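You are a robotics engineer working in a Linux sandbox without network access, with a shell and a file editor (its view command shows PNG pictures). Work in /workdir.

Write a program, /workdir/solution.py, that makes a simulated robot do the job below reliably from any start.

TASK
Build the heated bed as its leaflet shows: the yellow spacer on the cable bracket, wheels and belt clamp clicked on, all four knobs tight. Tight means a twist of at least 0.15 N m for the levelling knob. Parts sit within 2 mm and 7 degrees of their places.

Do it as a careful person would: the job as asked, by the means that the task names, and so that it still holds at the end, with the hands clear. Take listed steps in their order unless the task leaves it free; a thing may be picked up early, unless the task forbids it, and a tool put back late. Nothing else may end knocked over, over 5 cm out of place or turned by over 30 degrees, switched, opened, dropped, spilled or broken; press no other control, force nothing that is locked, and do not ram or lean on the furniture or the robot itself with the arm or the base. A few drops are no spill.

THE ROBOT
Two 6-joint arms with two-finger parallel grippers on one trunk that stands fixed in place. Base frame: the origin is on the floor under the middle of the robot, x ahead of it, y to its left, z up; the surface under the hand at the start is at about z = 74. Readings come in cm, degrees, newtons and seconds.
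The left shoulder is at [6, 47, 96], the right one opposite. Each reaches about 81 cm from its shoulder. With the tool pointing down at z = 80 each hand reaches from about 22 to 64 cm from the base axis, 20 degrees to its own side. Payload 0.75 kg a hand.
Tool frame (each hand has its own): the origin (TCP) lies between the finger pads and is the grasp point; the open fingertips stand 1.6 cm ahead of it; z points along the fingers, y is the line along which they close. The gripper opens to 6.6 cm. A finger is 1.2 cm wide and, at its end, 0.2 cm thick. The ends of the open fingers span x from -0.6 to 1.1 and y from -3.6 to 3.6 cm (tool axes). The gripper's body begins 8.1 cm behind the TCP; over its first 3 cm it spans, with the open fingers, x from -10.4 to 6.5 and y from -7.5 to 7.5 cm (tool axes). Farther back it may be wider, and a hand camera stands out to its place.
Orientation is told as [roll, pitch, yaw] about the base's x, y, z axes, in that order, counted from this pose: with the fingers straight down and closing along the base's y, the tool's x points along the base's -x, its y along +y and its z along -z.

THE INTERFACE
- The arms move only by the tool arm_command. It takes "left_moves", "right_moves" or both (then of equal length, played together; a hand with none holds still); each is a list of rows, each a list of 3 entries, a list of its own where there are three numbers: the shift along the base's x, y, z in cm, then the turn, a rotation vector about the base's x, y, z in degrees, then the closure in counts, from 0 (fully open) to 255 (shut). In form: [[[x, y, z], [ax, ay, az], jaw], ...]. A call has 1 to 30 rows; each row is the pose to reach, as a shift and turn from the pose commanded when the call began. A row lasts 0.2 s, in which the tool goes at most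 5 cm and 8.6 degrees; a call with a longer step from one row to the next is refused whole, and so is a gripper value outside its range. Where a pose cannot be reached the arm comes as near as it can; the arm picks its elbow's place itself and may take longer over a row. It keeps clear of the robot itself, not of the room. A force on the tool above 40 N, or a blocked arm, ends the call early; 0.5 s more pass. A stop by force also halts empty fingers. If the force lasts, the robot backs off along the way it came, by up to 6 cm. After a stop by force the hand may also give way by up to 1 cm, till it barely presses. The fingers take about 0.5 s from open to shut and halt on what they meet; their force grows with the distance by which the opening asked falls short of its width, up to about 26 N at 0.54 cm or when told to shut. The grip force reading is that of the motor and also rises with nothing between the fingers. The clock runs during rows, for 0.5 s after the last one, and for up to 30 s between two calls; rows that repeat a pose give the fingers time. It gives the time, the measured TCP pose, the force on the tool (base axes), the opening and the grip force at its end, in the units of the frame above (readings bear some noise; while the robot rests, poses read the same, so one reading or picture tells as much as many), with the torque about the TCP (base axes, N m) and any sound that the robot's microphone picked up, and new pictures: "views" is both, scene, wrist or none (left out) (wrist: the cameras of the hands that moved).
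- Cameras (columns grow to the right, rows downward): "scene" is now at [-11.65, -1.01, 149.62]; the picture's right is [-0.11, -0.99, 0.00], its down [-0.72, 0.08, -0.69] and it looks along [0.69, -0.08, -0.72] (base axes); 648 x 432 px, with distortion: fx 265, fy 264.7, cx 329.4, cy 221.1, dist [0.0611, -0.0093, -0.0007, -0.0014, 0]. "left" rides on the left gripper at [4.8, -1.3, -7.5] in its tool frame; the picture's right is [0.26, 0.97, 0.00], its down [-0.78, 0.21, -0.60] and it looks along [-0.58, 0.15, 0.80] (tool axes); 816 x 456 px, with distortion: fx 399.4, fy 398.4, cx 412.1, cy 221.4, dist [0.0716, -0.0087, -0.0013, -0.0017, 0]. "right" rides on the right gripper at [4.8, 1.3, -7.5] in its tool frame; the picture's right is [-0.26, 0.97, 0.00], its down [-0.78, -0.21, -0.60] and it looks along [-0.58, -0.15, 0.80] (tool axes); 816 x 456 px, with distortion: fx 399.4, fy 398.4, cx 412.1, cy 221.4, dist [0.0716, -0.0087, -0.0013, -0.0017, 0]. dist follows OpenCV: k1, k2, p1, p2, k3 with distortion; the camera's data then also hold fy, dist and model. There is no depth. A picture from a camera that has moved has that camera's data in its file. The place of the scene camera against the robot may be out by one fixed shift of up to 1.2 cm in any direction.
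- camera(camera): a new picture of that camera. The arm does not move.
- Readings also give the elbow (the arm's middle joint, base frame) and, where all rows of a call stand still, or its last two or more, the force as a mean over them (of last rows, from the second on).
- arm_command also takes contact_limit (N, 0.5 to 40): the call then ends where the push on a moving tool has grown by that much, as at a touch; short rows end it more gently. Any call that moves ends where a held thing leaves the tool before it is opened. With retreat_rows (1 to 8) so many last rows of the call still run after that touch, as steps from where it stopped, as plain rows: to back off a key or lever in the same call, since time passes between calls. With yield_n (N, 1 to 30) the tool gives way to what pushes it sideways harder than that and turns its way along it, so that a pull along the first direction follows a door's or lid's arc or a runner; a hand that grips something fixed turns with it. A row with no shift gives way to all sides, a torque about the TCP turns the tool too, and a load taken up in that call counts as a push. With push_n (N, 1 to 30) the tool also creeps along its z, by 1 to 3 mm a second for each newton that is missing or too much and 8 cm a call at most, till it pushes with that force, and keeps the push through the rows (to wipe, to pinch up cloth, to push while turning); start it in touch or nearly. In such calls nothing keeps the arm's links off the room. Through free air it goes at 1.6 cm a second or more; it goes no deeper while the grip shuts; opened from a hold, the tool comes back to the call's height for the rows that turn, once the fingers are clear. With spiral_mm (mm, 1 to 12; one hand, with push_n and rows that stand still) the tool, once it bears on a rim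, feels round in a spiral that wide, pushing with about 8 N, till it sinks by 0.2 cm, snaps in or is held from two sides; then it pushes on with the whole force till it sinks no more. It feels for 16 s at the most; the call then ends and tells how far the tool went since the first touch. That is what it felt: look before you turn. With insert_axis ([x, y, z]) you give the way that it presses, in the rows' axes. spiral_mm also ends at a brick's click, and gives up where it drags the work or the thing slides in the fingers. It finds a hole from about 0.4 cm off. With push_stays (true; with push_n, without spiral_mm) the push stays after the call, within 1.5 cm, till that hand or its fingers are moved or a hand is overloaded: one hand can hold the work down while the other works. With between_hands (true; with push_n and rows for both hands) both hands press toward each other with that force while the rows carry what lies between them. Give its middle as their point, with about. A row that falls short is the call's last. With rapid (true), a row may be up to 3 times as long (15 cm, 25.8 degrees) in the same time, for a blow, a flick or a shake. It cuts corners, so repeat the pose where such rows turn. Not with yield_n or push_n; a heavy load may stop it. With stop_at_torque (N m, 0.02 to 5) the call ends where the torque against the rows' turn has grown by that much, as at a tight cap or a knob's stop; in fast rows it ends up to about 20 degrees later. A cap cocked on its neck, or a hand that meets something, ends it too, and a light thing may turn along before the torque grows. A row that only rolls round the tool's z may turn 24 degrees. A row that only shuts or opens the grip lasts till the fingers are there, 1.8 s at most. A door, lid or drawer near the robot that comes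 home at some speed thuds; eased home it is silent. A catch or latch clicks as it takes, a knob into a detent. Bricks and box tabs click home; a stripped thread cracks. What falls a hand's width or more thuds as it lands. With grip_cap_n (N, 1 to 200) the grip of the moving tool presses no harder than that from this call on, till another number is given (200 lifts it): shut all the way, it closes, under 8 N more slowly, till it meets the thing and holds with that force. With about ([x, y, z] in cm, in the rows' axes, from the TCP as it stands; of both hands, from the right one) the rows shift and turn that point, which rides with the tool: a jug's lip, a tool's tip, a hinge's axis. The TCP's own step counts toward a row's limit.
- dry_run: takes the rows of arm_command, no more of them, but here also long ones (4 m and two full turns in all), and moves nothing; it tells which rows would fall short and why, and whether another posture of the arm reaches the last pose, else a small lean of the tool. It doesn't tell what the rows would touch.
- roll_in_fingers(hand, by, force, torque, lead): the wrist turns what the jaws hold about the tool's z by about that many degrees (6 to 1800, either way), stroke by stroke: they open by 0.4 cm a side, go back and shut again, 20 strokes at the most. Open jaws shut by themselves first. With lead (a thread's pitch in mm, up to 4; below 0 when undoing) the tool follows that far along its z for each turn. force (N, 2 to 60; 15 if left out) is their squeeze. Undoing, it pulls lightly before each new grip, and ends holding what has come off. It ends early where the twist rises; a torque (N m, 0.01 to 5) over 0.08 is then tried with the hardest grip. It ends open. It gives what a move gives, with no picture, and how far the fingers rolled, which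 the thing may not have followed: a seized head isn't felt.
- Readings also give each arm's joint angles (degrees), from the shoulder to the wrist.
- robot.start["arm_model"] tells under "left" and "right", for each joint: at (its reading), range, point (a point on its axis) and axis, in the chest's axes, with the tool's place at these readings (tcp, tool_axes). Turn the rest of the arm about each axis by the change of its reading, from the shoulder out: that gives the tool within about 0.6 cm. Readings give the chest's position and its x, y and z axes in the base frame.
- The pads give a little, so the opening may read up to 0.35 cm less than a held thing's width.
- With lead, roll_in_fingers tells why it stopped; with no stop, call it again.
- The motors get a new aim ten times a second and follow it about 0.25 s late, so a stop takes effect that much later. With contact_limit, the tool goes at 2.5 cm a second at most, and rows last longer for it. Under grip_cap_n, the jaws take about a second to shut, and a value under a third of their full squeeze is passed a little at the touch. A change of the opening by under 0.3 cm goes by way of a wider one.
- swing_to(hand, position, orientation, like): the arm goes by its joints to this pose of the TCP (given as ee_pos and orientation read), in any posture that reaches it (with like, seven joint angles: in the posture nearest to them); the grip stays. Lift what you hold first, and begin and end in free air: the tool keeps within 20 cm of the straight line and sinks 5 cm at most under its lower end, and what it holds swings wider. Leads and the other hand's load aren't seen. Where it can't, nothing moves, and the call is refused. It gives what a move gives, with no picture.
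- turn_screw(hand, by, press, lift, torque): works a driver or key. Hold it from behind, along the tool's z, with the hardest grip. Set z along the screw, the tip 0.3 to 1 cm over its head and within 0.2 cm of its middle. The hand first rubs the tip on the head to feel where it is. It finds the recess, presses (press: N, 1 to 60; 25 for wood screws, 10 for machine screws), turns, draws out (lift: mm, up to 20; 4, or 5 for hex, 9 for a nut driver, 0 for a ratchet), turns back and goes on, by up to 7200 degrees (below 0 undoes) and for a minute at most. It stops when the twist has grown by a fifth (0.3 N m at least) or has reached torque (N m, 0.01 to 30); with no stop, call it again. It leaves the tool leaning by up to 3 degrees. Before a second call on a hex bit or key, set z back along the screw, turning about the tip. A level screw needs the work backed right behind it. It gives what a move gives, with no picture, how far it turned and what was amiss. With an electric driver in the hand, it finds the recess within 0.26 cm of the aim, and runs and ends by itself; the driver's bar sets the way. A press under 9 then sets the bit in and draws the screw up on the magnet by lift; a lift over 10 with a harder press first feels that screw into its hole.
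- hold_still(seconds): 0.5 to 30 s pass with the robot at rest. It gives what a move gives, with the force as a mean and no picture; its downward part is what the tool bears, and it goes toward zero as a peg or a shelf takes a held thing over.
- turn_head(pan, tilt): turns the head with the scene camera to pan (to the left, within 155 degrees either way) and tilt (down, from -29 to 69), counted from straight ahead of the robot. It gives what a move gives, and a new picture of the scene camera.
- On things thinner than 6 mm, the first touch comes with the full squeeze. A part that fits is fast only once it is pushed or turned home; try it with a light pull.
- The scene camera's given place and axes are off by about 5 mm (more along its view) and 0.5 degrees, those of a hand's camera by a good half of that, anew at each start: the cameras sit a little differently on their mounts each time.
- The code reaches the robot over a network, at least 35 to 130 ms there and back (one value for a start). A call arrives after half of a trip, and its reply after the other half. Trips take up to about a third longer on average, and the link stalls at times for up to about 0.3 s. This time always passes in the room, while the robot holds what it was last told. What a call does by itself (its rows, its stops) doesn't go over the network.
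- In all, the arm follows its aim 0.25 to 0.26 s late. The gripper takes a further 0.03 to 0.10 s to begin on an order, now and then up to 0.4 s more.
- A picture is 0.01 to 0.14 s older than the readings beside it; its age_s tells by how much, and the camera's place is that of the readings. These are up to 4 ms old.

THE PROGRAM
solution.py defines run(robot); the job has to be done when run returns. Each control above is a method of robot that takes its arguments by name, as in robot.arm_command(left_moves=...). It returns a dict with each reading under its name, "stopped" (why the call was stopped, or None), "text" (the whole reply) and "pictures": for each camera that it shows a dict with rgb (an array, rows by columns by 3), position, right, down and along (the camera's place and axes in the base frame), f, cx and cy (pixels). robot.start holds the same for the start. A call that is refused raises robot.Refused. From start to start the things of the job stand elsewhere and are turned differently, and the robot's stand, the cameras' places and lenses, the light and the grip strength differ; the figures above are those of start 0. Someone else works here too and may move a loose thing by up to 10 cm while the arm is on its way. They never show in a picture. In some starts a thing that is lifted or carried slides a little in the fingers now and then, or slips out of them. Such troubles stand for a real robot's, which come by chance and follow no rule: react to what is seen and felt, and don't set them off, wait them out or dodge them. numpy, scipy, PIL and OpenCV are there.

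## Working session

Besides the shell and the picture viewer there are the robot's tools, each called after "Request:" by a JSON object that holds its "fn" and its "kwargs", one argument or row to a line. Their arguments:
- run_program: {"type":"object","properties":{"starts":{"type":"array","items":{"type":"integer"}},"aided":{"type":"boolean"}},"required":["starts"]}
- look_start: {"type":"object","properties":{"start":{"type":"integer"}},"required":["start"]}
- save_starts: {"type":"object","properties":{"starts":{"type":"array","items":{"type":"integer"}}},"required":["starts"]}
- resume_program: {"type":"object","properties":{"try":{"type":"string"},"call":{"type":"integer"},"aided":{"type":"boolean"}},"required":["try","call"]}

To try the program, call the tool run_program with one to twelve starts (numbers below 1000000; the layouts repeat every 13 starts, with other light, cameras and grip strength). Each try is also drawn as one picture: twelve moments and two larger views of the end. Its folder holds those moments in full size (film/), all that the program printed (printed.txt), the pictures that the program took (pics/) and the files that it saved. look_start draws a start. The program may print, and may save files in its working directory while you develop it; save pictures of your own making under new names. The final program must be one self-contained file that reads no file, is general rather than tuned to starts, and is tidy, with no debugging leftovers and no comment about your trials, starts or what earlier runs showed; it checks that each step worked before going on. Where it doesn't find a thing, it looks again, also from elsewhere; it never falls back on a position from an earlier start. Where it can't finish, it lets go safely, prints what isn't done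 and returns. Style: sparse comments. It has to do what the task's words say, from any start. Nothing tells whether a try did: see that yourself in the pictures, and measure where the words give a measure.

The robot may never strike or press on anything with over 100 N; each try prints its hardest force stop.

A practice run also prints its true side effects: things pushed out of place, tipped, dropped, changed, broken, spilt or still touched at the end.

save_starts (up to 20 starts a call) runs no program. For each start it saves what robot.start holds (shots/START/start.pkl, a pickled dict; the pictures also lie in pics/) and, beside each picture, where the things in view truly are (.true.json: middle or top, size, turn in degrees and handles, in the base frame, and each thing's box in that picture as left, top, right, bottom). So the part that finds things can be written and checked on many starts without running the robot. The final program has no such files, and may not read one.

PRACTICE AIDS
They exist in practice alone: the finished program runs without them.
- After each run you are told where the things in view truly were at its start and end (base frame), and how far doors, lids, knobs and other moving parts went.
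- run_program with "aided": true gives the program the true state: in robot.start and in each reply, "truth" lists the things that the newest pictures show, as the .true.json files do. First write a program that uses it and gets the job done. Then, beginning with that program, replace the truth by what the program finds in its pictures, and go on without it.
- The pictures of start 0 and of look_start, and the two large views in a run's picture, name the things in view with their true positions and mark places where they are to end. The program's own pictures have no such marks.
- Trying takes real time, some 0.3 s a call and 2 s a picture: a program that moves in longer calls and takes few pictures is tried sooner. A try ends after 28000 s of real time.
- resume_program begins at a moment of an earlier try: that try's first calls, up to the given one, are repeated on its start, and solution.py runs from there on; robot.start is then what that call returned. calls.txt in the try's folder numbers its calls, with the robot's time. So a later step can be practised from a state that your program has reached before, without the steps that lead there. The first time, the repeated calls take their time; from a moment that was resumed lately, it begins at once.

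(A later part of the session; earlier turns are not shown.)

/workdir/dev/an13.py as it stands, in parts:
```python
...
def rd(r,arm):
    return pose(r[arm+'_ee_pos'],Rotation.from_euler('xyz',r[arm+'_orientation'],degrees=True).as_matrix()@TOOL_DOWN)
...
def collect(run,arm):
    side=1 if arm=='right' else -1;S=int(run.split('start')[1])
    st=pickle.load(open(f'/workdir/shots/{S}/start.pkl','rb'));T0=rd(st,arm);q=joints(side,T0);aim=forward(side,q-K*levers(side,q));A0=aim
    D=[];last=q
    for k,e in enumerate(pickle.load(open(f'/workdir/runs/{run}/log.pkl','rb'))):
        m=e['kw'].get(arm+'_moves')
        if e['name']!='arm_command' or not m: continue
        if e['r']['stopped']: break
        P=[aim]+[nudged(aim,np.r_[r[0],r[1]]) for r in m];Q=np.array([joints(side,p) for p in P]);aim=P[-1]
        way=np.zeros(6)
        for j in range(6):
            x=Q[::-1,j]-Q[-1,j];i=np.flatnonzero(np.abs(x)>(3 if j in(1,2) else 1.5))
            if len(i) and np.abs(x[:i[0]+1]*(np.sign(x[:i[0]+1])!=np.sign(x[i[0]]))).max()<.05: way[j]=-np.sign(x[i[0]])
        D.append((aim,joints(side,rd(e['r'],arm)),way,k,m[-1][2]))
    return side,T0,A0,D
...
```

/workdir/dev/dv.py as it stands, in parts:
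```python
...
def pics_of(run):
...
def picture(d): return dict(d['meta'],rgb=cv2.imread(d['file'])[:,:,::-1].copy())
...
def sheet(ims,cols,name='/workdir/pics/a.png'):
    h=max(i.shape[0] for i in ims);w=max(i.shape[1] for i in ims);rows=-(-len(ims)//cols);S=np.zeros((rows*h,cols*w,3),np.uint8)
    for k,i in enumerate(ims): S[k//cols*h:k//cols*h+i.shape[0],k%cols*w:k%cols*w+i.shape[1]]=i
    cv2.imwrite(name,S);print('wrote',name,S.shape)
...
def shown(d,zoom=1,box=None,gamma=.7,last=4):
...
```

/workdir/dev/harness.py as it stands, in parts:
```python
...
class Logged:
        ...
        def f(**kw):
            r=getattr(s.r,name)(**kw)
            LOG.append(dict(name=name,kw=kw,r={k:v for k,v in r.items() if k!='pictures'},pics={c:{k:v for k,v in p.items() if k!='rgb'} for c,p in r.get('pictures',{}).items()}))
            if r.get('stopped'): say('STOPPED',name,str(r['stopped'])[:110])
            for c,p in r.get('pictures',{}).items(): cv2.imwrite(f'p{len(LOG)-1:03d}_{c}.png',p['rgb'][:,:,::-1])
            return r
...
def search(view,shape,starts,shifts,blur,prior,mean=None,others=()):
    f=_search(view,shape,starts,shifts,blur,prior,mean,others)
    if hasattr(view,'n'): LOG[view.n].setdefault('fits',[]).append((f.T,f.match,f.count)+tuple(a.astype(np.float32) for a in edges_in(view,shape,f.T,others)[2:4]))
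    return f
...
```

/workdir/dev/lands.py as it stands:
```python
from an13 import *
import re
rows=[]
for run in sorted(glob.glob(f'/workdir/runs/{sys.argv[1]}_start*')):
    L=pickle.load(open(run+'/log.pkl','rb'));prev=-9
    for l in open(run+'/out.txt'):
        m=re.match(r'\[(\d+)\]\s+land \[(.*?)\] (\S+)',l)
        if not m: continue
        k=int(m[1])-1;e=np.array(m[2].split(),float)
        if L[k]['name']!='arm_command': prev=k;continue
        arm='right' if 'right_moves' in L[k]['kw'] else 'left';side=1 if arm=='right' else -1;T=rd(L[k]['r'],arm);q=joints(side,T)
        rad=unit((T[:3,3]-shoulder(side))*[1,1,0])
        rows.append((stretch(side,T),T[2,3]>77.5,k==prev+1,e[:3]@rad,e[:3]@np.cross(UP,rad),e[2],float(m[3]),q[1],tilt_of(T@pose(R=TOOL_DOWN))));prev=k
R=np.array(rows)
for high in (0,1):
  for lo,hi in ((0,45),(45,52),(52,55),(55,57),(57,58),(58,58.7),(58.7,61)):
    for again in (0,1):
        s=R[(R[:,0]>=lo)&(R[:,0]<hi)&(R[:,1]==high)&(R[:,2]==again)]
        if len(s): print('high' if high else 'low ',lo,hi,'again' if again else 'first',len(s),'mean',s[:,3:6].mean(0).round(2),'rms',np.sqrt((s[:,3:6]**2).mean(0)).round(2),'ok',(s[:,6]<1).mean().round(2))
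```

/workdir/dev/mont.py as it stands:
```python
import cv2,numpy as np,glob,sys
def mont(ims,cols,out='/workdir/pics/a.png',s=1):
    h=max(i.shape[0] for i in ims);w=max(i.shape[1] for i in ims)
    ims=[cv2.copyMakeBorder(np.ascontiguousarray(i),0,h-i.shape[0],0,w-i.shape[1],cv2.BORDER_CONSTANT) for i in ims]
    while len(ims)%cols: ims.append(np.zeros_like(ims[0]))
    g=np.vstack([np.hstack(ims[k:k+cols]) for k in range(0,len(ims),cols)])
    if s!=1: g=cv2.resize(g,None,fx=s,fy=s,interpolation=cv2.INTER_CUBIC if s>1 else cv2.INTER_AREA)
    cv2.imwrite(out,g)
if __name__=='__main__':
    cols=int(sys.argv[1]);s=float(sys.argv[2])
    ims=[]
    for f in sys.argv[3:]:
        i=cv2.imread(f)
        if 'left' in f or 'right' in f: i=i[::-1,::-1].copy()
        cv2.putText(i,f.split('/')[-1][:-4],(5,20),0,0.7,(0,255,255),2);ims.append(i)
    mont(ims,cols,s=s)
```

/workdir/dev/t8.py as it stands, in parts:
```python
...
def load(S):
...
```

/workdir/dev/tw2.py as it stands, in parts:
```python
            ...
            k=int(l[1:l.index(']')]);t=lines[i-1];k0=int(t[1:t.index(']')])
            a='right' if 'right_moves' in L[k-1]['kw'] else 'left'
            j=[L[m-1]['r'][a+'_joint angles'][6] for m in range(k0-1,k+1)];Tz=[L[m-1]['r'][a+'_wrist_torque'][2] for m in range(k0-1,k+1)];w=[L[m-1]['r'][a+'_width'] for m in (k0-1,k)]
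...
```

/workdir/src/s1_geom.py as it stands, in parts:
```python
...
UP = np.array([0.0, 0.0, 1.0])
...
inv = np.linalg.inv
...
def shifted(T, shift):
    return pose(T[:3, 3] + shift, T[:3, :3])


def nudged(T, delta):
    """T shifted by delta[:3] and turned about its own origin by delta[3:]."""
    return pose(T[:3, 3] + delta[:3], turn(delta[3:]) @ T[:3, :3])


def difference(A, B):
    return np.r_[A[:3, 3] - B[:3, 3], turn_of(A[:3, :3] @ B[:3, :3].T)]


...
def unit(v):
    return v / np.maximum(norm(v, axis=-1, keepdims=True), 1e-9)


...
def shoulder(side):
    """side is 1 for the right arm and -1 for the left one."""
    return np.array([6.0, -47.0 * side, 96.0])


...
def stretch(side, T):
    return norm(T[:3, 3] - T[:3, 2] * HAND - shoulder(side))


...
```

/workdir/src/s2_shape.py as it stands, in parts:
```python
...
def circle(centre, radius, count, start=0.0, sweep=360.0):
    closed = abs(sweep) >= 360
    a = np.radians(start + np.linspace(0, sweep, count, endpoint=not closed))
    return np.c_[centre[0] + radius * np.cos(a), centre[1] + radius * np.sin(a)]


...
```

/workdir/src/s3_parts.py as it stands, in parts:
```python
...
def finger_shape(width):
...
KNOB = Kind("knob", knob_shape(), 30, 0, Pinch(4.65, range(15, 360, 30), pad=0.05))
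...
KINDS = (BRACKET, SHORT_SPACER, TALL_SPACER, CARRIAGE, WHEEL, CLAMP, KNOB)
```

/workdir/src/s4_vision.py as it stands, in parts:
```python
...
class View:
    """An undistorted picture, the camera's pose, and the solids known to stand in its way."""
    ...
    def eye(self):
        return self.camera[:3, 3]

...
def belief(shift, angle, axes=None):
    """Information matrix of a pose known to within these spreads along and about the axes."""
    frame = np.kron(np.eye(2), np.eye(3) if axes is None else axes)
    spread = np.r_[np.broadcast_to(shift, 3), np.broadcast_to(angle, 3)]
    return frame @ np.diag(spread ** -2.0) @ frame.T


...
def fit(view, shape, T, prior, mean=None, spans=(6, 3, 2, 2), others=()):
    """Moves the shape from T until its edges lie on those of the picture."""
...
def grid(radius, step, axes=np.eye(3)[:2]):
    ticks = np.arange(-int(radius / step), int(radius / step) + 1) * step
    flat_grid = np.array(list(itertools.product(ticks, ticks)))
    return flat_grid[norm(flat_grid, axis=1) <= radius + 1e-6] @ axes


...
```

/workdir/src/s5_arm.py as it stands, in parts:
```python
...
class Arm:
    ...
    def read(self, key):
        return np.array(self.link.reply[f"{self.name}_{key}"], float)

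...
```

View /workdir/pics/a.png

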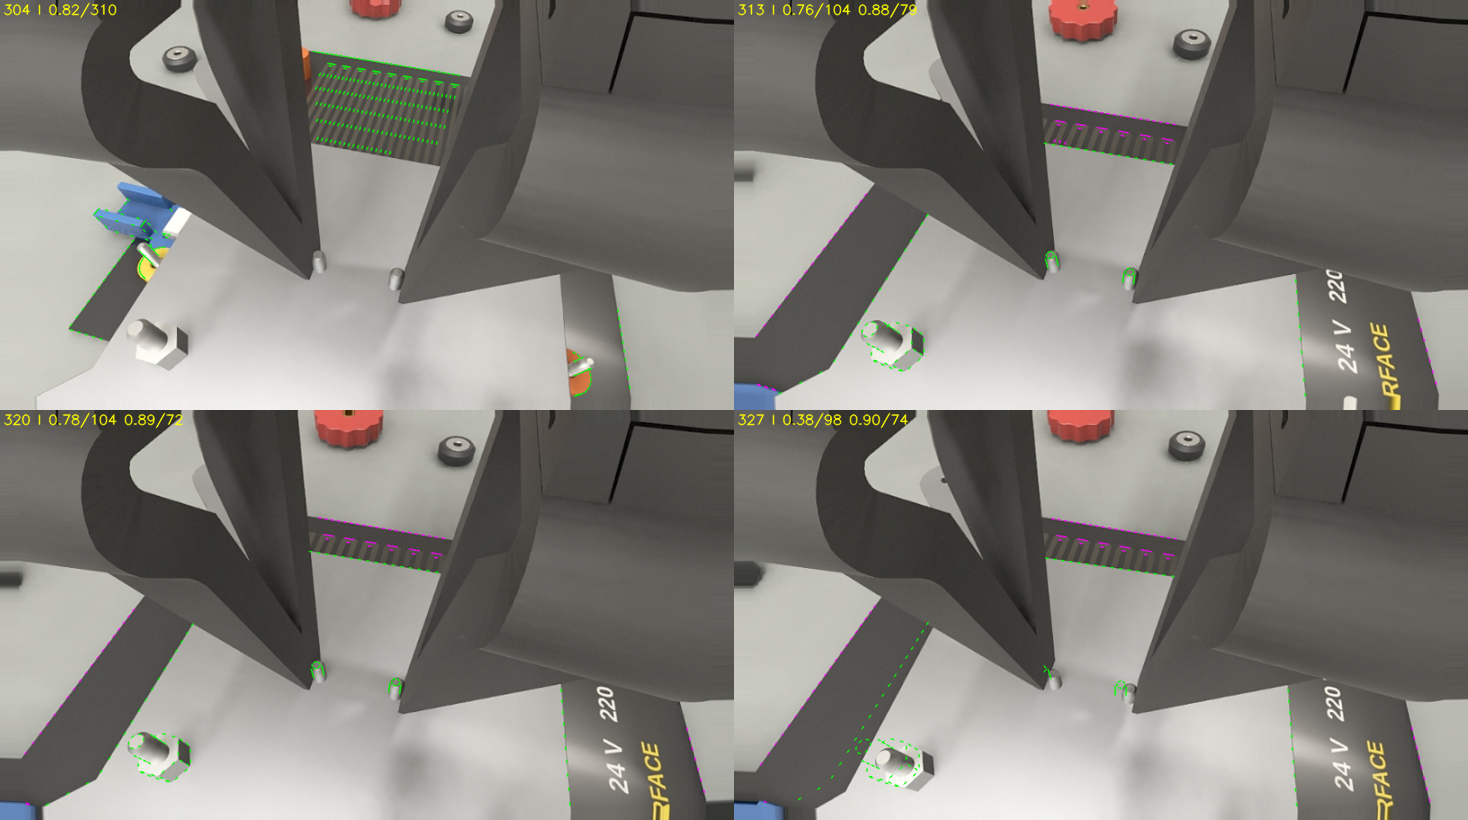

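```bash
cd /workdir/dev; cat > st.py <<'E'
"statistics of a batch: pecks per kind, odd load fits"
import glob,re,sys,collections,numpy as np
P=collections.defaultdict(list);M=collections.defaultdict(list);odd=[]
for run in sorted(glob.glob(f'/workdir/runs/{sys.argv[1]}_start*')):
    kind=None;n=0;S=run.split('start')[1]
    for l in open(run+'/out.txt'):
        m=re.search(r'(MOUNT|ASIDE) (the )?(\w+)',l)
        if m: kind=m[3];n=0;first=True
        if ' peck ' in l:
            n+=1
            if l.rstrip().endswith('IN'): P[kind].append(n)
        m=re.match(r'\[(\d+)\]\s+load \[(.*?)\] (\S+) (\d+)',l)
        if m:
            e=np.array(m[2].split(),float);M[kind].append(float(m[3]))
            if float(m[3])<.5 or np.abs(e[:3]).max()>(.3 if first else .12) or np.abs(e[3:5]).max()>4: odd.append(f'{S} {m[1]} {kind} {"first" if first else ""} {e} {m[3]} {m[4]}')
            first=False
for k in P: print(k,'pecks',sorted(collections.Counter(P[k]).items()),'load match',np.percentile(M[k],[0,5,50]).round(2))
print('\n'.join(odd[:int(sys.argv[2]) if sys.argv[2:] else 30]),len(odd))
E
python3 st.py 025 40; python3 lands.py 025
```

```text
bracket pecks [(1, 11), (6, 1)] load match [0.14 0.4  0.85]
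orange pecks [(1, 21), (2, 9), (6, 1)] load match [0.58 0.65 0.76]
yellow pecks [(1, 7), (2, 3)] load match [0.59 0.64 0.71]
carriage pecks [(1, 5), (2, 1), (3, 1)] load match [0.38 0.57 0.72]
wheel pecks [(1, 25), (2, 1), (3, 1), (7, 1)] load match [0.61 0.66 0.79]
belt pecks [(1, 4), (2, 2), (8, 1)] load match [0.46 0.64 0.72]
knob pecks [(1, 15), (2, 3), (3, 1), (4, 1), (5, 1), (6, 1)] load match [0.56 0.59 0.72]
16 129 bracket first [-0.1   0.05  0.41 -0.19  1.66 -0.19] 0.83 77
18 233 orange first [-0.06  0.11 -0.38  1.61 -1.79  0.02] 0.75 57
19 189 yellow first [-0.02  0.09 -0.31  0.92 -1.21  0.01] 0.77 56
19 316 orange first [-0.02  0.09 -0.38  0.56 -1.14  0.01] 0.76 59
19 465 belt first [-0.05  0.47  0.22 -1.28 -3.26 -0.99] 0.46 82
22 327 carriage  [ 0.1   0.18  0.12  1.59  0.32 -0.2 ] 0.38 98
23 88 bracket first [ 0.23  0.12  0.01  3.12  3.68 -1.46] 0.14 98
23 492 belt  [ 0.11  0.01 -0.19  0.02  6.02  0.45] 0.69 100
23 520 belt  [-0.12 -0.    0.26 -2.4  -3.57 -2.21] 0.66 97
23 564 knob first [ 0.06  0.    0.4   1.22  1.3  -0.39] 0.73 140
25 104 bracket first [ 0.45 -0.46  0.2   3.89  1.9  -2.71] 0.26 101
25 459 wheel  [-0.   -0.03  0.27  1.2   0.18  0.02] 0.63 101 12
low  0 45 first 61 mean [ 0.06  0.01 -0.12] rms [0.19 0.13 0.16] ok 0.23
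low  0 45 again 50 mean [ 0.02  0.03 -0.03] rms [0.08 0.1  0.08] ok 0.84
low  45 52 first 38 mean [ 0.09 -0.04 -0.02] rms [0.2  0.17 0.13] ok 0.24
low  45 52 again 32 mean [ 0.03 -0.01 -0.01] rms [0.08 0.1  0.06] ok 0.88
low  52 55 first 46 mean [ 0.03 -0.01  0.1 ] rms [0.14 0.18 0.21] ok 0.26
low  52 55 again 41 mean [ 0.    0.03 -0.  ] rms [0.08 0.12 0.08] ok 0.76
low  55 57 first 23 mean [0.09 0.03 0.16] rms [0.17 0.3  0.23] ok 0.13
low  55 57 again 32 mean [0.02 0.06 0.02] rms [0.07 0.13 0.09] ok 0.69
low  57 58 first 25 mean [0.02 0.01 0.09] rms [0.09 0.18 0.19] ok 0.28
low  57 58 again 28 mean [ 0.01 -0.01 -0.01] rms [0.1  0.11 0.08] ok 0.54
low  58 58.7 first 12 mean [ 0.13 -0.16  0.18] rms [0.22 0.24 0.23] ok 0.0
low  58 58.7 again 18 mean [0.04 0.01 0.03] rms [0.08 0.11 0.09] ok 0.67
low  58.7 61 first 4 mean [-0.03 -0.04 -0.08] rms [0.14 0.1  0.11] ok 0.75
low  58.7 61 again 1 mean [-0.04  0.1  -0.03] rms [0.04 0.1  0.03] ok 1.0
high 0 45 first 37 mean [-0.02  0.02 -0.15] rms [0.1  0.14 0.2 ] ok 0.35
high 0 45 again 45 mean [ 0.01  0.01 -0.02] rms [0.07 0.06 0.08] ok 0.51
high 45 52 first 41 mean [0.04 0.06 0.  ] rms [0.1  0.2  0.16] ok 0.34
high 45 52 again 82 mean [ 0.01  0.01 -0.01] rms [0.07 0.07 0.08] ok 0.45
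high 52 55 first 19 mean [ 0.01  0.03 -0.07] rms [0.09 0.21 0.16] ok 0.37
high 52 55 again 52 mean [ 0.   -0.01 -0.01] rms [0.07 0.06 0.07] ok 0.29
high 55 57 first 59 mean [ 0.    0.02 -0.01] rms [0.1  0.23 0.18] ok 0.25
high 55 57 again 167 mean [0.01 0.   0.02] rms [0.08 0.07 0.11] ok 0.32
high 57 58 first 47 mean [0.02 0.04 0.03] rms [0.09 0.22 0.17] ok 0.28
high 57 58 again 159 mean [ 0.01 -0.01  0.01] rms [0.1  0.06 0.17] ok 0.23
high 58 58.7 first 29 mean [ 0.   -0.    0.02] rms [0.11 0.18 0.16] ok 0.24
high 58 58.7 again 111 mean [0.02 0.   0.02] rms [0.1  0.05 0.18] ok 0.26
high 58.7 61 first 4 mean [0.01 0.09 0.15] rms [0.06 0.19 0.18] ok 0.0
high 58.7 61 again 20 mean [0.   0.01 0.  ] rms [0.09 0.03 0.26] ok 0.25
```

```bash
cd /workdir/dev; cat > show2.py <<'E'
"show2.py cols zoom [x,y,w,h] run:n run:n ..."
from dv import *
a=sys.argv[1:];box=None
if ',' in a[2]: box=tuple(map(int,a.pop(2).split(',')))
ims=[];C={}
for x in a[2:]:
    r,S,n=x.split(':');r=f'{r}_start{S}'
    if r not in C: C[r]={d['i']+1:d for d in pics_of(r)}
    P=C[r];im=shown(P[min(P,key=lambda k:abs(k-int(n)))],float(a[1]),box);cv2.putText(im,S,(3,30),0,.45,(0,255,255),1,cv2.LINE_AA);ims.append(im)
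sheet(ims,int(a[0]))
E
python3 show2.py 3 1.2 200,130,420,326 025:23:88 025:25:104 025:19:465 025:23:492 025:23:520 025:16:129; sed -n '/MOUNT the belt/,/MOUNT knob/p' ../runs/025_start23/out.txt | grep -v " land " | cut -c1-120; grep -B8 -A6 "^\[104\]   load" ../runs/025_start25/out.txt | cut -c1-130
```

```text
wrote /workdir/pics/a.png (782, 1512, 3)
[481] MOUNT the belt clamp right lean 0 [ 57.98 -33.69  74.7 ] 8 t 966.7
[483]   track belt clamp [ 0.14  0.06 -0.02 -0.61 -0.21  0.21] 0.81 101
[486]   gripped 1.32 tips [0.04 0.02 0.05]
[489]   load [ 0.15 -0.04  0.02  2.71  3.35  2.1 ] 0.72 100
[489]   bed [-0.03  0.04  0.02  0.16  0.29 -0.12] 0.68 359
[492]   load [ 0.11  0.01 -0.19  0.02  6.02  0.45] 0.69 100
[492]   bed [-0.01  0.03  0.01  0.14  0.3  -0.07] 0.68 309
[497]   peck 1 [ 0.08  0.15  0.93 -0.35  3.77  0.4 ] [ 0.4 -1.2 12.6] BLOCKED
[499]   load [ 0.07  0.01 -0.11 -0.14  1.78  0.11] 0.7 100
[499]   bed [ 0.01 -0.04  0.02  0.01  0.36  0.01] 0.69 311
[504]   peck 2 [ 0.06  0.2   1.03 -0.43  3.52  0.33] [-0.2 -0.1 11.9] BLOCKED
[506]   load [ 0.03  0.   -0.04 -0.17  0.85 -0.09] 0.69 100
[506]   bed [-0.    0.03  0.01  0.05  0.28 -0.03] 0.69 311
[511]   peck 3 [-0.12  0.11  0.49 -0.77  3.16  0.34] [-1.  -0.9  6.7] BLOCKED
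[513]   load [ 0.01  0.   -0.02  0.1   0.17  0.06] 0.65 100
[513]   bed [-0.26 -0.63  0.    0.32 -0.17  0.82] 0.55 305
[518]   peck 4 [ 0.29  0.2   0.98 -1.93  2.5   0.2 ] [-0.1 -2.2 13. ] BLOCKED
[520]   load [-0.12 -0.    0.26 -2.4  -3.57 -2.21] 0.66 97
[520]   bed [-0.03  0.02 -0.03  0.25 -0.07 -0.05] 0.74 307
[523]   peck 5 [ 0.04  0.26  0.74  0.4  -0.3   0.69] [-3.  -3.5  9.7] BLOCKED
[525]   load [-0.07 -0.01  0.11 -0.38 -1.87 -0.05] 0.77 97
[525]   bed [ 0.03  0.02  0.01  0.24 -0.   -0.08] 0.75 330
[529]   peck 6 [-0.04  0.17  0.6   0.62 -1.65  0.11] [-2.6 -3.4  8. ] BLOCKED
[531]   load [-0.    0.    0.01 -0.02 -0.17  0.08] 0.72 97
[531]   bed [-0.01  0.   -0.    0.24  0.01  0.01] 0.74 337
[534]   peck 7 [-0.05  0.04  0.6   0.52 -2.02  0.11] [-1.2 -1.   7.6] BLOCKED
[536]   load [-0.02  0.    0.03 -0.23 -0.84  0.04] 0.67 97
[536]   bed [-0.03 -0.06 -0.01  0.4  -0.33  0.09] 0.7 338
[540]   peck 8 [ 0.02 -0.02  0.19  0.13 -1.6  -0.27] [1.4 0.  1.5] IN
[541]   lowered [ 0.08 -0.02 -0.12  0.32 -1.71 -0.24] [1.1 1.  5.2]
[546]   bed [-0.01  0.   -0.04  0.38 -0.19 -0.08] 0.74 661
[556] ASIDE knob right lean 0 skew 0 w 4.65 [ 45.   -26.96  74.7 ] -> [27.4 -0.2 74.3] 24 t 1118.4
[558]   track knob [ 0.   -0.22  0.12 -0.14 -0.83 -0.1 ] 0.7 142
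[561]   gripped 4.44 tips [ 0.    0.08 -0.04]
[564]   load [ 0.06  0.    0.4   1.22  1.3  -0.39] 0.73 140
[566]   lowered [ 0.03  0.23  0.08  0.3  -0.09  0.22] [-4.2 -7.7  5.8]
[570]   track knob [ 0.06 -0.01  0.08 -0.22 -0.63 -0.22] 0.45 142
[570] TROUBLE the knob is not where it was seen t 1151.7
[576]   bed [ 0.01  0.05 -0.04  0.46 -0.12 -0.08] 0.69 1231
[584] SURVEY kno[ 55.4 -40.7] kno[ 63.3 -20.4] kno[ 35.9 -35.2] kno[27.4 -0.1] missing []
[586] MOUNT knob 3 left lean 0 [27.44 -0.06 75.  ] 4 t 1179.3
[89]   short [-0.02  0.09  0.  ] [ 7.6  5.4 -3.7]
[94]   bed [-0.29 -0.28  0.    0.01 -0.03  1.52] 0.64 841
[94] ASIDE bracket left lean 45 skew 24 w 2.2 [64.34  5.98 74.7 ] -> [54.39 30.72 74.  ] 112 t 187.4
[97]   track bracket [-0.21 -0.01 -0.02  0.11 -0.34  0.68] 0.88 83
[98]    land [ 0.03 -0.15  0.14 -0.23 -0.34 -0.13] 1.2 [ 0.   -0.08  0.42  0.   -0.3   0.  ]
[99]    land [-0.09 -0.22 -0.03 -0.29  0.12 -0.25] 1.2 [ 0.   -0.29  0.67  0.   -0.75  0.  ]
[100]    land [ 0.02 -0.06  0.01 -0.15 -0.29  0.17] 0.4 [ 0.   -0.1   0.2   0.   -0.06  0.  ]
[101]   gripped 2.07 tips [ 0.28 -0.28  0.3 ]
[104]   load [ 0.45 -0.46  0.2   3.89  1.9  -2.71] 0.26 101
[105]    land [ 0.1  -0.21  0.15  0.05 -0.45 -0.22] 1.3 [0.   0.12 0.19 0.   0.13 0.  ]
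[106]    land [-0.06 -0.14 -0.08  0.06 -0.21 -0.21] 0.8 [ 0.   -0.07  0.01  0.    0.14  0.  ]
[107]   lowered [ 0.07 -0.2  -0.01  0.02 -0.51 -0.2 ] [-10.5   6.6   6.2]
[111]   track bracket [ 0.66 -1.48 -0.01 -0.01  0.01 24.81] 0.85 86
[111] MOUNT the bracket left lean 10 [57.2  30.29 74.7 ] 19 t 227.3
[113]   track bracket [ 0.01  0.03  0.01 -0.44  0.5   0.21] 0.86 81
```

View /workdir/pics/a.png

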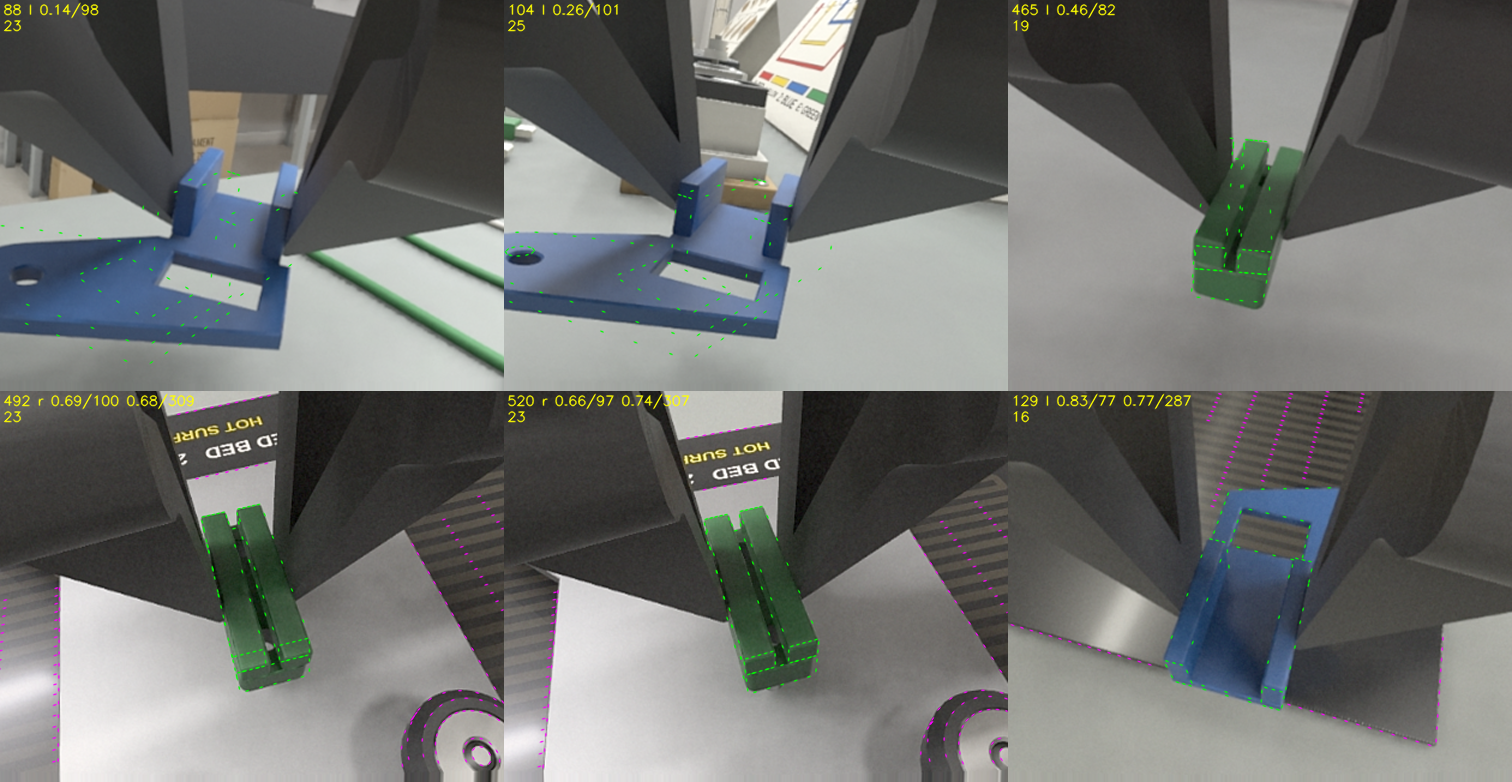

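```bash
cd /workdir/dev; cat > loads.py <<'E'
"all in-hand views of a batch"
from dv import *
import re
def loads(batch):
    out=[]
    for run in sorted(glob.glob(f'/workdir/runs/{batch}_start*')):
        P={d['i']+1:d for d in pics_of(run)};S=int(run.split('start')[1])
        for l in open(run+'/out.txt'):
            m=re.search(r'(MOUNT|ASIDE) (the )?(\w+)',l)
            if m:
                kind=[k for k in KINDS if k.name.startswith(m[3])][0];first=True;w=re.search(r' w (\S+)',l);sk=re.search(r'skew (\S+)',l)
                pinch=[p for p in kind.pinches if not w or p.width==float(w[1])][0];skew=int(sk[1]) if sk else 0
            m=re.match(r'\[(\d+)\]\s+load \[(.*?)\] (\S+) (\d+)',l)
            if m:
                d=P[int(m[1])];e=np.array(m[2].split(),float);tool=d['e']['tool'];f=inv(tool)@d['e']['fits'][0][0]
                out.append(dict(S=S,n=int(m[1]),d=d,kind=kind,pinch=pinch,skew=skew,first=first,tool=tool,held=nudged(f,-e),e=e,match=float(m[3])));first=False
    return out
def view_of(c):
    return View(picture(c['d']),c['d']['e']['camera'],[(finger_shape(c['d']['width']),c['tool'],-.03)])
E
cat > t15.py <<'E'
from loads import *
C=loads('025');print(len(C))
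for c in C:
    if (c['S'],c['n']) not in ((16,129),(23,564),(22,327),(23,489),(19,465),(25,459),(18,233),(19,189),(14,346),(20,367)): continue
    v=view_of(c);axes=c['tool'][:3,:3];guess=c['tool']@c['held'];print(c['S'],c['n'],c['kind'].name,c['first'],c['e'],c['match'])
    prior=belief([0.3,0.15,0.06],[1,2,5 if c['kind'] is KNOB else 1.5],axes);lever=np.eye(6);lever[:3,3:]=np.radians(np.cross(np.eye(3),guess[:3,:3]@c['pinch'].point).T);prior=lever.T@prior@lever
    for dz in (-.4,-.2,0,.2,.4,.6,.8):
        g=shifted(guess,-dz*UP);f=search(v,c['kind'].shape,[g],grid(.5,.04,axes.T[:2]),1.5,prior,g);s=fit(v,c['kind'].shape,f.T,prior,g,(1.5,1.5))
        print('   ',dz,difference(inv(c['tool'])@s.T,c['held']).round(2),round(f.match,2),round(s.match,3))
E
time python3 t15.py
```

```text
333
14 346 carriage True [-0.02 -0.02  0.03  0.23 -0.02 -0.01] 0.71
    -0.4 [ 0.39  0.22 -0.39  1.2   0.02  0.08] 0.48 0.443
    -0.2 [-0.02 -0.02  0.03  0.22  0.03 -0.1 ] 0.7 0.645
    0 [-0.02 -0.02  0.03  0.25  0.04 -0.09] 0.71 0.642
    0.2 [-0.02 -0.02  0.03  0.24  0.02 -0.06] 0.7 0.646
    0.4 [-0.13  0.23  0.42 -0.48  0.77 -1.03] 0.47 0.411
    0.6 [-0.15  0.33  0.61 -1.27  1.1  -1.21] 0.42 0.369
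    0.8 [-0.09  0.45  0.78 -1.32  0.87 -0.73] 0.32 0.303
16 129 bracket True [-0.1   0.05  0.41 -0.19  1.66 -0.19] 0.83
    -0.4 [0.02 0.02 0.29 0.02 5.57 0.07] 0.6 0.502
    -0.2 [-0.07  0.04  0.39 -0.25  3.04 -0.16] 0.78 0.58
    0 [-0.09  0.05  0.4  -0.12  1.8  -0.16] 0.82 0.622
    0.2 [-0.1   0.05  0.4  -0.09  1.65 -0.16] 0.82 0.627
    0.4 [-0.11  0.05  0.41 -0.11  1.48 -0.18] 0.83 0.629
    0.6 [-0.11  0.05  0.42 -0.03  1.4  -0.2 ] 0.78 0.626
    0.8 [-0.19  0.05  0.44  0.03 -3.41 -0.16] 0.77 0.434
18 233 orange spacer True [-0.06  0.11 -0.38  1.61 -1.79  0.02] 0.75
    -0.4 [-0.05  0.11 -0.39  1.54 -1.82  0.08] 0.76 0.78
    -0.2 [-0.06  0.11 -0.38  1.53 -1.75  0.07] 0.7 0.769
    0 [-0.12  0.08 -0.19  1.27  1.48 -0.05] 0.68 0.703
    0.2 [-0.13  0.08 -0.16  1.28  1.56 -0.06] 0.68 0.663
    0.4 [-0.22  0.04  0.06  1.4   2.23 -0.09] 0.54 0.523
    0.6 [-0.39 -0.03  0.47 -0.55  2.16  0.04] 0.48 0.326
    0.8 [-0.59 -0.13  0.84  2.5  -3.46  0.24] 0.35 0.315
19 189 yellow spacer True [-0.02  0.09 -0.31  0.92 -1.21  0.01] 0.77
    -0.4 [-0.01  0.09 -0.33  0.9  -1.35  0.04] 0.79 0.775
    -0.2 [-0.02  0.09 -0.31  0.88 -1.17  0.03] 0.72 0.767
    0 [-0.06  0.07 -0.17  0.5   2.51 -0.04] 0.64 0.691
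    0.2 [-0.07  0.07 -0.14  0.4   2.57 -0.03] 0.58 0.652
    0.4 [-0.08  0.06 -0.12  0.51  2.67 -0.04] 0.45 0.637
    0.6 [-0.4  -0.07  0.57  0.93 -2.49  0.1 ] 0.38 0.25
    0.8 [-0.51 -0.11  0.78  0.55 -5.54  0.07] 0.38 0.26
19 465 belt clamp True [-0.05  0.47  0.22 -1.28 -3.26 -0.99] 0.46
    -0.4 [ 0.23  0.37 -0.3  -1.82  1.08 -2.25] 0.4 0.298
    -0.2 [ 0.09 -0.06 -0.09  1.26 -0.4   9.12] 0.57 0.386
    0 [ 0.07  0.45 -0.05 -0.82  0.45 -0.69] 0.45 0.276
    0.2 [-0.05  0.44  0.22  0.08 -3.35 -1.7 ] 0.44 0.28
    0.4 [-0.08  0.44  0.28  0.59 -3.61 -1.91] 0.45 0.283
    0.6 [ 0.09  0.48  0.45  0.9  -1.07 -4.15] 0.38 0.231
    0.8 [ 0.26  0.37  0.66 -0.59  0.14  0.76] 0.28 0.171
20 367 carriage True [ 0.02  0.04 -0.01  0.41 -0.19 -1.32] 0.69
    -0.4 [ 0.13 -0.21 -0.3  -0.17  1.68 -2.17] 0.38 0.346
    -0.2 [ 0.02  0.04 -0.01  0.45 -0.2  -1.31] 0.69 0.645
    0 [ 0.02  0.04 -0.01  0.44 -0.21 -1.3 ] 0.7 0.649
    0.2 [ 0.02  0.04 -0.01  0.44 -0.19 -1.34] 0.68 0.645
    0.4 [-0.28 -0.11  0.31  0.39 -0.12 -0.92] 0.31 0.276
    0.6 [ 0.07  0.33  0.46 -0.62 -0.47 -0.98] 0.34 0.298
    0.8 [ 0.05  0.48  0.72 -1.14 -0.33 -1.05] 0.32 0.313
22 327 carriage False [ 0.1   0.18  0.12  1.59  0.32 -0.2 ] 0.38
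    -0.4 [-0.23 -0.06 -0.37 -0.26 -3.44  0.65] 0.23 0.206
    -0.2 [ 0.38  0.27 -0.12  0.98 -0.17 -0.58] 0.33 0.303
    0 [ 0.32 -0.28  0.07  0.25 -2.35 -1.55] 0.43 0.401
    0.2 [-0.03 -0.02  0.44  0.01 -2.29 -1.64] 0.79 0.726
    0.4 [-0.04 -0.01  0.44  0.01 -2.3  -1.64] 0.79 0.729
    0.6 [-0.04 -0.01  0.44  0.03 -2.32 -1.62] 0.79 0.731
    0.8 [-0.04 -0.01  0.44 -0.   -2.33 -1.61] 0.79 0.728
23 489 belt clamp True [ 0.15 -0.04  0.02  2.71  3.35  2.1 ] 0.72
    -0.4 [ 0.52  0.04 -0.47  0.91  1.87  1.52] 0.56 0.438
    -0.2 [ 0.24 -0.03 -0.13  2.72  8.87  2.37] 0.69 0.524
    0 [ 0.09 -0.01  0.1  -0.16  0.48  0.49] 0.77 0.588
    0.2 [ 0.05 -0.02  0.16 -0.4  -1.45  0.36] 0.76 0.571
    0.4 [-0.06 -0.03  0.3  -1.08 -3.47  0.1 ] 0.76 0.599
    0.6 [-0.09 -0.03  0.33 -1.24 -3.92 -0.04] 0.7 0.592
    0.8 [-0.31 -0.07  0.64 -1.42 -2.77  0.47] 0.64 0.483
23 564 knob True [ 0.06  0.    0.4   1.22  1.3  -0.39] 0.73
    -0.4 [ 0.46  0.22 -0.21  1.24  7.26  1.24] 0.51 0.306
    -0.2 [ 0.09  0.01  0.36  1.28  1.76 -0.31] 0.72 0.649
    0 [ 0.07  0.    0.38  1.2   1.48 -0.36] 0.72 0.659
    0.2 [ 0.06  0.    0.4   0.91  1.12 -0.49] 0.73 0.658
    0.4 [ 0.04 -0.    0.42  0.85  0.93 -0.51] 0.72 0.658
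    0.6 [ 0.03 -0.    0.43  0.87  0.75 -0.52] 0.71 0.662
    0.8 [ 0.02 -0.01  0.45  0.93  0.6  -0.55] 0.69 0.651
25 459 wheel False [-0.   -0.03  0.27  1.2   0.18  0.02] 0.63
    -0.4 [ 0.04 -0.05  0.2   2.    0.53  0.11] 0.55 0.532
    -0.2 [ 0.02 -0.04  0.23  1.43  0.38  0.09] 0.59 0.561
    0 [ 0.01 -0.03  0.26  1.12  0.24  0.07] 0.62 0.581
    0.2 [-0.01 -0.02  0.29  0.79  0.25  0.05] 0.63 0.592
    0.4 [-0.02 -0.02  0.31  0.58  0.14  0.04] 0.64 0.602
    0.6 [-0.03 -0.01  0.33  0.46 -0.04  0.03] 0.63 0.595
    0.8 [-0.05 -0.    0.36  0.08 -0.19  0.01] 0.6 0.574
real	0m7.823s
user	0m6.313s
sys	0m0.256s
```

```bash
cd /workdir; grep -B12 "^\[233\]   load" runs/025_start18/out.txt | grep -v " land " | cut -c1-140; python3 - <<'E'
import glob,re
for run in sorted(glob.glob('/workdir/runs/025_start*')):
    txt=open(run+'/out.txt').read()
    for blk in re.split(r'(?=\[\d+\] MOUNT)',txt):
        if blk.count(' peck ')>=4 and 'belt' not in blk[:40]:
            L=blk.split('\n');print(run[-2:],L[0][:90])
            for i,l in enumerate(L):
                if ' peck ' in l:
                    nx=[x for x in L[i+1:i+3] if ' load ' in x or ' bed ' in x]
                    print('  ',re.sub(r' +',' ',l[l.index('peck')+5:])[:75],'|',' '.join(re.sub(r' +',' ',x.split(']',1)[1])[:42] for x in nx))
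E
```

```text
[215]   peck 1 [-0.05  0.    2.78 -0.03 -0.41 -0.47] [ 0.6 -0.8  2. ] IN
[216]   lowered [-0.04 -0.06  0.66 -0.03 -0.41 -0.47] [ 0.9 -0.2  2.8]
[217]   lowered [-0.04 -0.05  0.09 -0.03 -0.41 -0.47] [-3.8  3.5  6.5]
[221]   bed [-0.02  0.02 -0.01 -0.02  0.1  -0.05] 0.82 505
[221]  SEAT orange spacer 3 [-0.06  0.02  0.28 -0.4  -0.45 -0.03] 0.94 55 t 446.9
[221] MOUNT orange spacer 1 right lean 0 [ 52.24 -30.96  74.9 ] 6 t 446.9
[224]   track orange spacer [-0.08  0.21  0.07  0.11 -0.1  -0.  ] 0.65 69
[229]   gripped 1.48 tips [ 0.02  0.1  -0.06]
[233]   load [-0.06  0.11 -0.38  1.61 -1.79  0.02] 0.75 57
16 [120] MOUNT the bracket left lean -5 [53.74 31.97 74.7 ] 14 t 250.5
   1 [ 0.06 -0.08 3.12 0.61 0.21 0.18] [ 2.7 -3. 6. ] BLOCKED |  load [-0.01 0. -0. 0.18 -0.08 -0.06] 0.89  bed [-0.01 -0.01 0.15 -0.2 0.08 0.03] 0.8
   2 [ 0.05 -0.02 3.13 0.63 0.04 0.33] [ 3.7 -4.9 5.6] BLOCKED |  load [ 0. -0. -0.01 -0.15 -0.1 0.05] 0.87  bed [ 0.04 -0.01 0.15 -0.2 -0.03 -0.02] 0
   3 [-0.02 -0.01 3.05 0.68 0.45 0.4 ] [-4.5 3.5 6.1] BLOCKED |  load [ 0. 0. -0.01 0.05 0.03 -0.03] 0.88   bed [-0.06 0.02 0.13 -0.2 0.02 0.17] 0.8 
   4 [ 0.11 -0.06 3.14 0.52 0.27 0.15] [-6.5 6.7 4.8] BLOCKED |  load [-0.01 0.01 0.01 -0.1 -0.14 -0.06] 0  bed [-0. -0.01 0.17 -0.2 0.08 0.05] 0.79 
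   5 [0.13 0.07 3.1 0.61 0.14 0.07] [ 2.6 -2.1 4.6] BLOCKED |  load [ 0.01 -0. -0.01 0.16 -0.03 0.07] 0.  bed [ 0.02 0. 0.17 -0.25 0.03 -0.12] 0.77
   6 [-0.11 0.12 2.81 0.62 0.52 0.23] [ 1.6 -0.9 2.6] IN | 
18 [355] MOUNT wheel 4 right lean 15 [ 44.75 -17.1   74.5 ] 21 t 724.8
   1 [ 0.12 0.19 1.08 0.3 -0.16 0.06] [-4.3 -6.1 7.1] BLOCKED |  load [-0. 0. 0. -0.11 -0.09 0.02] 0.87 10  bed [-0.08 -0.1 -0.09 0.47 -0.01 0.13] 0.
   2 [ 0.16 0.24 1.05 0.44 0.04 -0.12] [0. 0.1 8.4] BLOCKED |  load [-0. 0. 0.01 -0.09 0.06 0.01] 0.86 1  bed [-0.1 -0.21 -0.12 0.49 -0.08 0.07] 0.
   3 [ 0.04 0.05 1. -0.49 0.82 -0.19] [-2.4 -1.8 6.7] BLOCKED |  load [ 0. -0. -0.01 0.11 0.05 -0.02] 0.86  bed [ 0.01 0. -0.11 0.49 -0.09 0.03] 0.68
   4 [ 0.18 0.07 1.07 -0.33 0.25 -0.2 ] [-3.1 -4.3 7.7] BLOCKED |  load [-0. -0. 0. 0.09 0.08 -0.01] 0.86 10  bed [-0.02 0. -0.1 0.48 -0.02 0.01] 0.68 
   5 [ 0.18 0.27 1.04 -0.06 0.37 -0.21] [-2.8 -4.1 8.2] BLOCKED |  load [-0. 0. 0. -0.26 -0.11 0.04] 0.86 10  bed [ 0.01 0.02 -0.12 0.47 -0.02 -0.05] 0
   6 [ 0.06 0.29 1.07 0.41 0.84 -0.23] [-3.5 -5.7 6.3] BLOCKED |  load [ 0. -0. -0.01 0.1 0.12 -0.02] 0.88   bed [-0. -0.02 -0.11 0.45 -0.06 0.02] 0.7
   7 [-0.01 -0.03 0.43 -0.42 1.09 -0.42] [-0.3 0.5 2.1] IN | 
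19 [505] MOUNT knob 2 right lean 0 [ 40.21 -17.71  74.7 ] 1 t 981.8
   1 [ 0. 0.06 0.99 0.05 0.32 -0.05] [-0.1 -1.2 7.4] BLOCKED |  load [ 0. 0. -0. -0.05 0.07 -0.03] 0.72 1  bed [-0.15 -0.07 0.11 -0.27 0.03 -0.58] 0
   2 [ 0.03 0.12 1.08 -0.04 0.72 0.55] [ 4.9 5.2 10. ] BLOCKED |  load [-0. -0. 0. 0.08 0.03 0.06] 0.72 138  bed [ 0. 0.01 0.13 -0.21 0.07 -0.03] 0.76
   3 [ 0.09 0.04 1.01 -0.68 0.63 0.65] [-0.5 -1.3 7.1] BLOCKED |  load [-0. 0. -0. -0.03 -0.01 -0.01] 0.74   bed [-0.02 -0.04 0.13 -0.21 0.04 -0.08] 0
   4 [ 0.04 -0.01 0.52 -0.74 0.61 0.82] [0.5 0.6 1.8] IN |  bed [ 0.24 -0.1 0.06 -0.27 -0.36 0.11] 0.
20 [569] MOUNT knob 1 left lean 0 [27.94 -2.47 75.  ] 11 t 1074.6
   1 [ 0.01 -0.05 1.19 -0.25 0.21 -0.25] [-1.8 2.2 8. ] BLOCKED |  load [-0.01 0. 0.01 -0.17 -0.02 -0.07] 0.  bed [-0.12 0.14 0.02 0.05 0.35 0.6 ] 0.72
   2 [-0.02 -0.05 1.04 0.27 0.45 -0.69] [ 0.7 -0.7 3.1] BLOCKED |  load [-0.05 0.01 -0.01 -0.47 -3.71 -0.17]  bed [-0.05 0.19 0.01 0.1 0.39 0.39] 0.66 
   3 [ 0.05 -0.14 1.28 -1.52 -2.04 -0.53] [ 1.8 -2.1 12.7] BLOCKED |  load [-0. 0. 0. 0.05 0.01 0.04] 0.73 141  bed [-0.09 0.1 0.01 0.14 0.35 0.43] 0.74 
   4 [ 0.12 0. 1.23 -1.35 -1.37 -0.61] [ 1.5 -2.3 11.6] BLOCKED |  load [-0. -0. 0. 0.04 -0.11 0.03] 0.75 14  bed [ 0.01 0. 0.02 0.15 0.33 -0.06] 0.68 
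   5 [-0.04 0.04 0.53 -0.82 -0.76 -0.75] [ 1.8 -0.3 4.9] IN |  bed [-0.05 0.02 0. -0.1 0.32 -0.63] 0.58 
23 [273] MOUNT orange spacer 1 left lean 0 [41.13  6.69 75.2 ] 6 t 535.9
   1 [-0.03 -0.06 3.18 0.22 0.27 -0.12] [ 1.5 2.3 10.2] BLOCKED |  load [ 0. -0. -0. -0.04 -0.02 -0. ] 0.69   bed [-0.28 0.38 0.07 -0.08 -0.12 -0.05] 0
   2 [ 0.06 -0.07 3.28 0.72 0.32 -0.17] [-0.8 0.8 11.9] BLOCKED |  load [-0. 0. 0.01 -0.17 0.05 -0. ] 0.69 6  bed [-0.04 -0. 0.06 -0.03 -0.14 -0.06] 0.
   3 [ 0.03 -0.03 3.19 0.8 0.2 -0.11] [-0.8 0.4 11.7] BLOCKED |  load [ 0. 0. 0. -0.03 0.06 -0. ] 0.7 62  bed [-0.26 0.39 0.06 -0.03 -0.12 -0.28] 0
   4 [ 0.14 -0.07 3.26 1.16 -0.02 -0.13] [-0.6 1.1 13.9] BLOCKED |  load [ 0. 0. 0. -0.05 0. -0. ] 0.7 62  bed [ 0.03 -0.01 0.07 -0.05 -0.16 0.06] 0
   5 [ 0.01 0.02 3.19 1.21 -0.03 -0.29] [-0.2 0.5 9. ] BLOCKED |  load [-0. 0. 0. -0.09 0.01 -0. ] 0.71 62  bed [-0.29 0.39 0.07 -0.04 -0.1 -0.32] 0.
   6 [-0.11 0.06 2.76 1.3 0.49 0.68] [ 1.4 -0.8 2.7] IN | 
25 [661] MOUNT knob 1 left lean 0 [29.19  3.68 75.  ] 24 t 1310.0
   1 [ 0.01 -0.02 1.15 0.55 -0.74 0.51] [-2.8 2.3 8.4] BLOCKED |  load [-0. 0. 0. 0.06 -0.02 0.04] 0.7 140  bed [-0.31 0.3 -0.01 0.22 0.17 0.99] 0.6 
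   2 [ 0. -0.04 1.08 0.94 1.29 -0.71] [-1. 1.7 8.8] BLOCKED |  load [ 0. -0. -0.01 0.04 0.07 0.01] 0.73   bed [-0.04 0.07 0.03 0.17 0.53 0.36] 0.6 
   3 [ 0.06 -0.05 1.16 1.19 0.79 -0.59] [ 3.4 -1.9 11.6] BLOCKED |  load [-0. 0. 0. -0.07 -0.02 -0.05] 0.71 1  bed [ 0.01 -0.03 0.06 0.24 0.82 0.19] 0.5
   4 [ 0.2 -0.11 1.19 1.08 0.06 -0.84] [0.5 0.1 9.7] BLOCKED |  load [-0. -0. 0. 0.03 0.01 0.01] 0.73 140  bed [-0.02 0.06 0.02 0.16 0.51 -0.26] 0.5
   5 [ 0.14 0. 1.17 0.96 0.47 -0.48] [ 1.9 -0.1 10. ] BLOCKED |  load [ 0. -0. -0. 0.08 -0.02 -0. ] 0.72 1  bed [-0.02 -0.06 0.04 0.23 0.78 0.17] 0.5
   6 [-0.14 0.09 0.53 1.04 0.89 -0.55] [-2. 1.7 4.5] IN |  bed [ 0.12 -0. 0.03 -0.07 0.38 0.33] 0.59
```

```bash
cd /workdir/dev; cat > pk.py <<'E'
from an13 import *
import re
rows=[]
for run in sorted(glob.glob(f'/workdir/runs/{sys.argv[1]}_start*')):
    L=pickle.load(open(run+'/log.pkl','rb'))
    for l in open(run+'/out.txt'):
        m=re.search(r'MOUNT (the )?(\w+)',l)
        if m: kind=m[2];n=0
        m=re.match(r'\[(\d+)\]\s+bed \[(.*?)\]',l)
        if m: bed=np.array(m[2].split(),float)
        m=re.match(r'\[(\d+)\]\s+peck \d+ \[(.*?)\] \[(.*?)\] (\S+)',l)
        if not m: continue
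        k=int(m[1])-1;e=np.array(m[2].split(),float);n+=1
        arm='right' if 'right_moves' in L[k]['kw'] else 'left';side=1 if arm=='right' else -1;T=rd(L[k]['r'],arm)
        rad=unit((T[:3,3]-shoulder(side))*[1,1,0]);x=unit(T[:3,0]*[1,1,0])
        rows.append((kind,side,n,m[4]=='IN',e[:3]@rad,e[:3]@np.cross(UP,rad),e[:3]@x,e[:3]@np.cross(x,UP),stretch(side,T),bed[2],x@rad,int(run.split('start')[1])))
im=np.full((330*2,330*4,3),255,np.uint8)
for j,kinds in enumerate((('bracket','orange','yellow'),('carriage','belt'),('wheel',),('knob',))):
    for i,cols in enumerate(((4,5),(6,7))):
        c=np.array([165+330*j,165+330*i]);cv2.circle(im,tuple(c),50,(200,200,200));cv2.circle(im,tuple(c),100,(200,200,200));cv2.putText(im,kinds[0]+(' rad/tan',' toolx/y')[i],tuple(c-[160,150]),0,.5,(0,0,0))
        for r in rows:
            if r[0] in kinds: cv2.circle(im,tuple((c+500*np.array([r[cols[0]],-r[cols[1]]])).astype(int)),4,(0,160,0) if r[3] else (0,0,255),-1 if r[1]<0 else 1)
cv2.imwrite('/workdir/pics/a.png',im)
for side in (-1,1):
  for ok in (1,0):
    R=np.array([r[4:11] for r in rows if r[1]==side and r[3]==ok]);print(side,ok,len(R),R.mean(0),R.std(0))
R=np.array([r[4:11] for r in rows if r[3]]);print('corr bedz/toolx',np.polyfit(R[:,5],R[:,2],1))
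E
python3 pk.py 025
```

```text
-1 1 46 [-0.022 -0.004  0.019 -0.004 54.39   0.012 -0.83 ] [0.057 0.036 0.053 0.043 4.824 0.046 0.279]
-1 0 31 [ 0.084 -0.    -0.048 -0.014 55.683  0.042 -0.612] [0.056 0.053 0.073 0.071 4.036 0.054 0.613]
1 1 71 [-0.008 -0.002  0.012 -0.005 54.154  0.028 -0.828] [0.045 0.033 0.042 0.035 4.987 0.061 0.451]
1 0 32 [ 0.131  0.016 -0.103  0.032 55.816  0.012 -0.839] [0.093 0.06  0.101 0.087 3.22  0.076 0.294]
corr bedz/toolx [-0.165  0.018]
```

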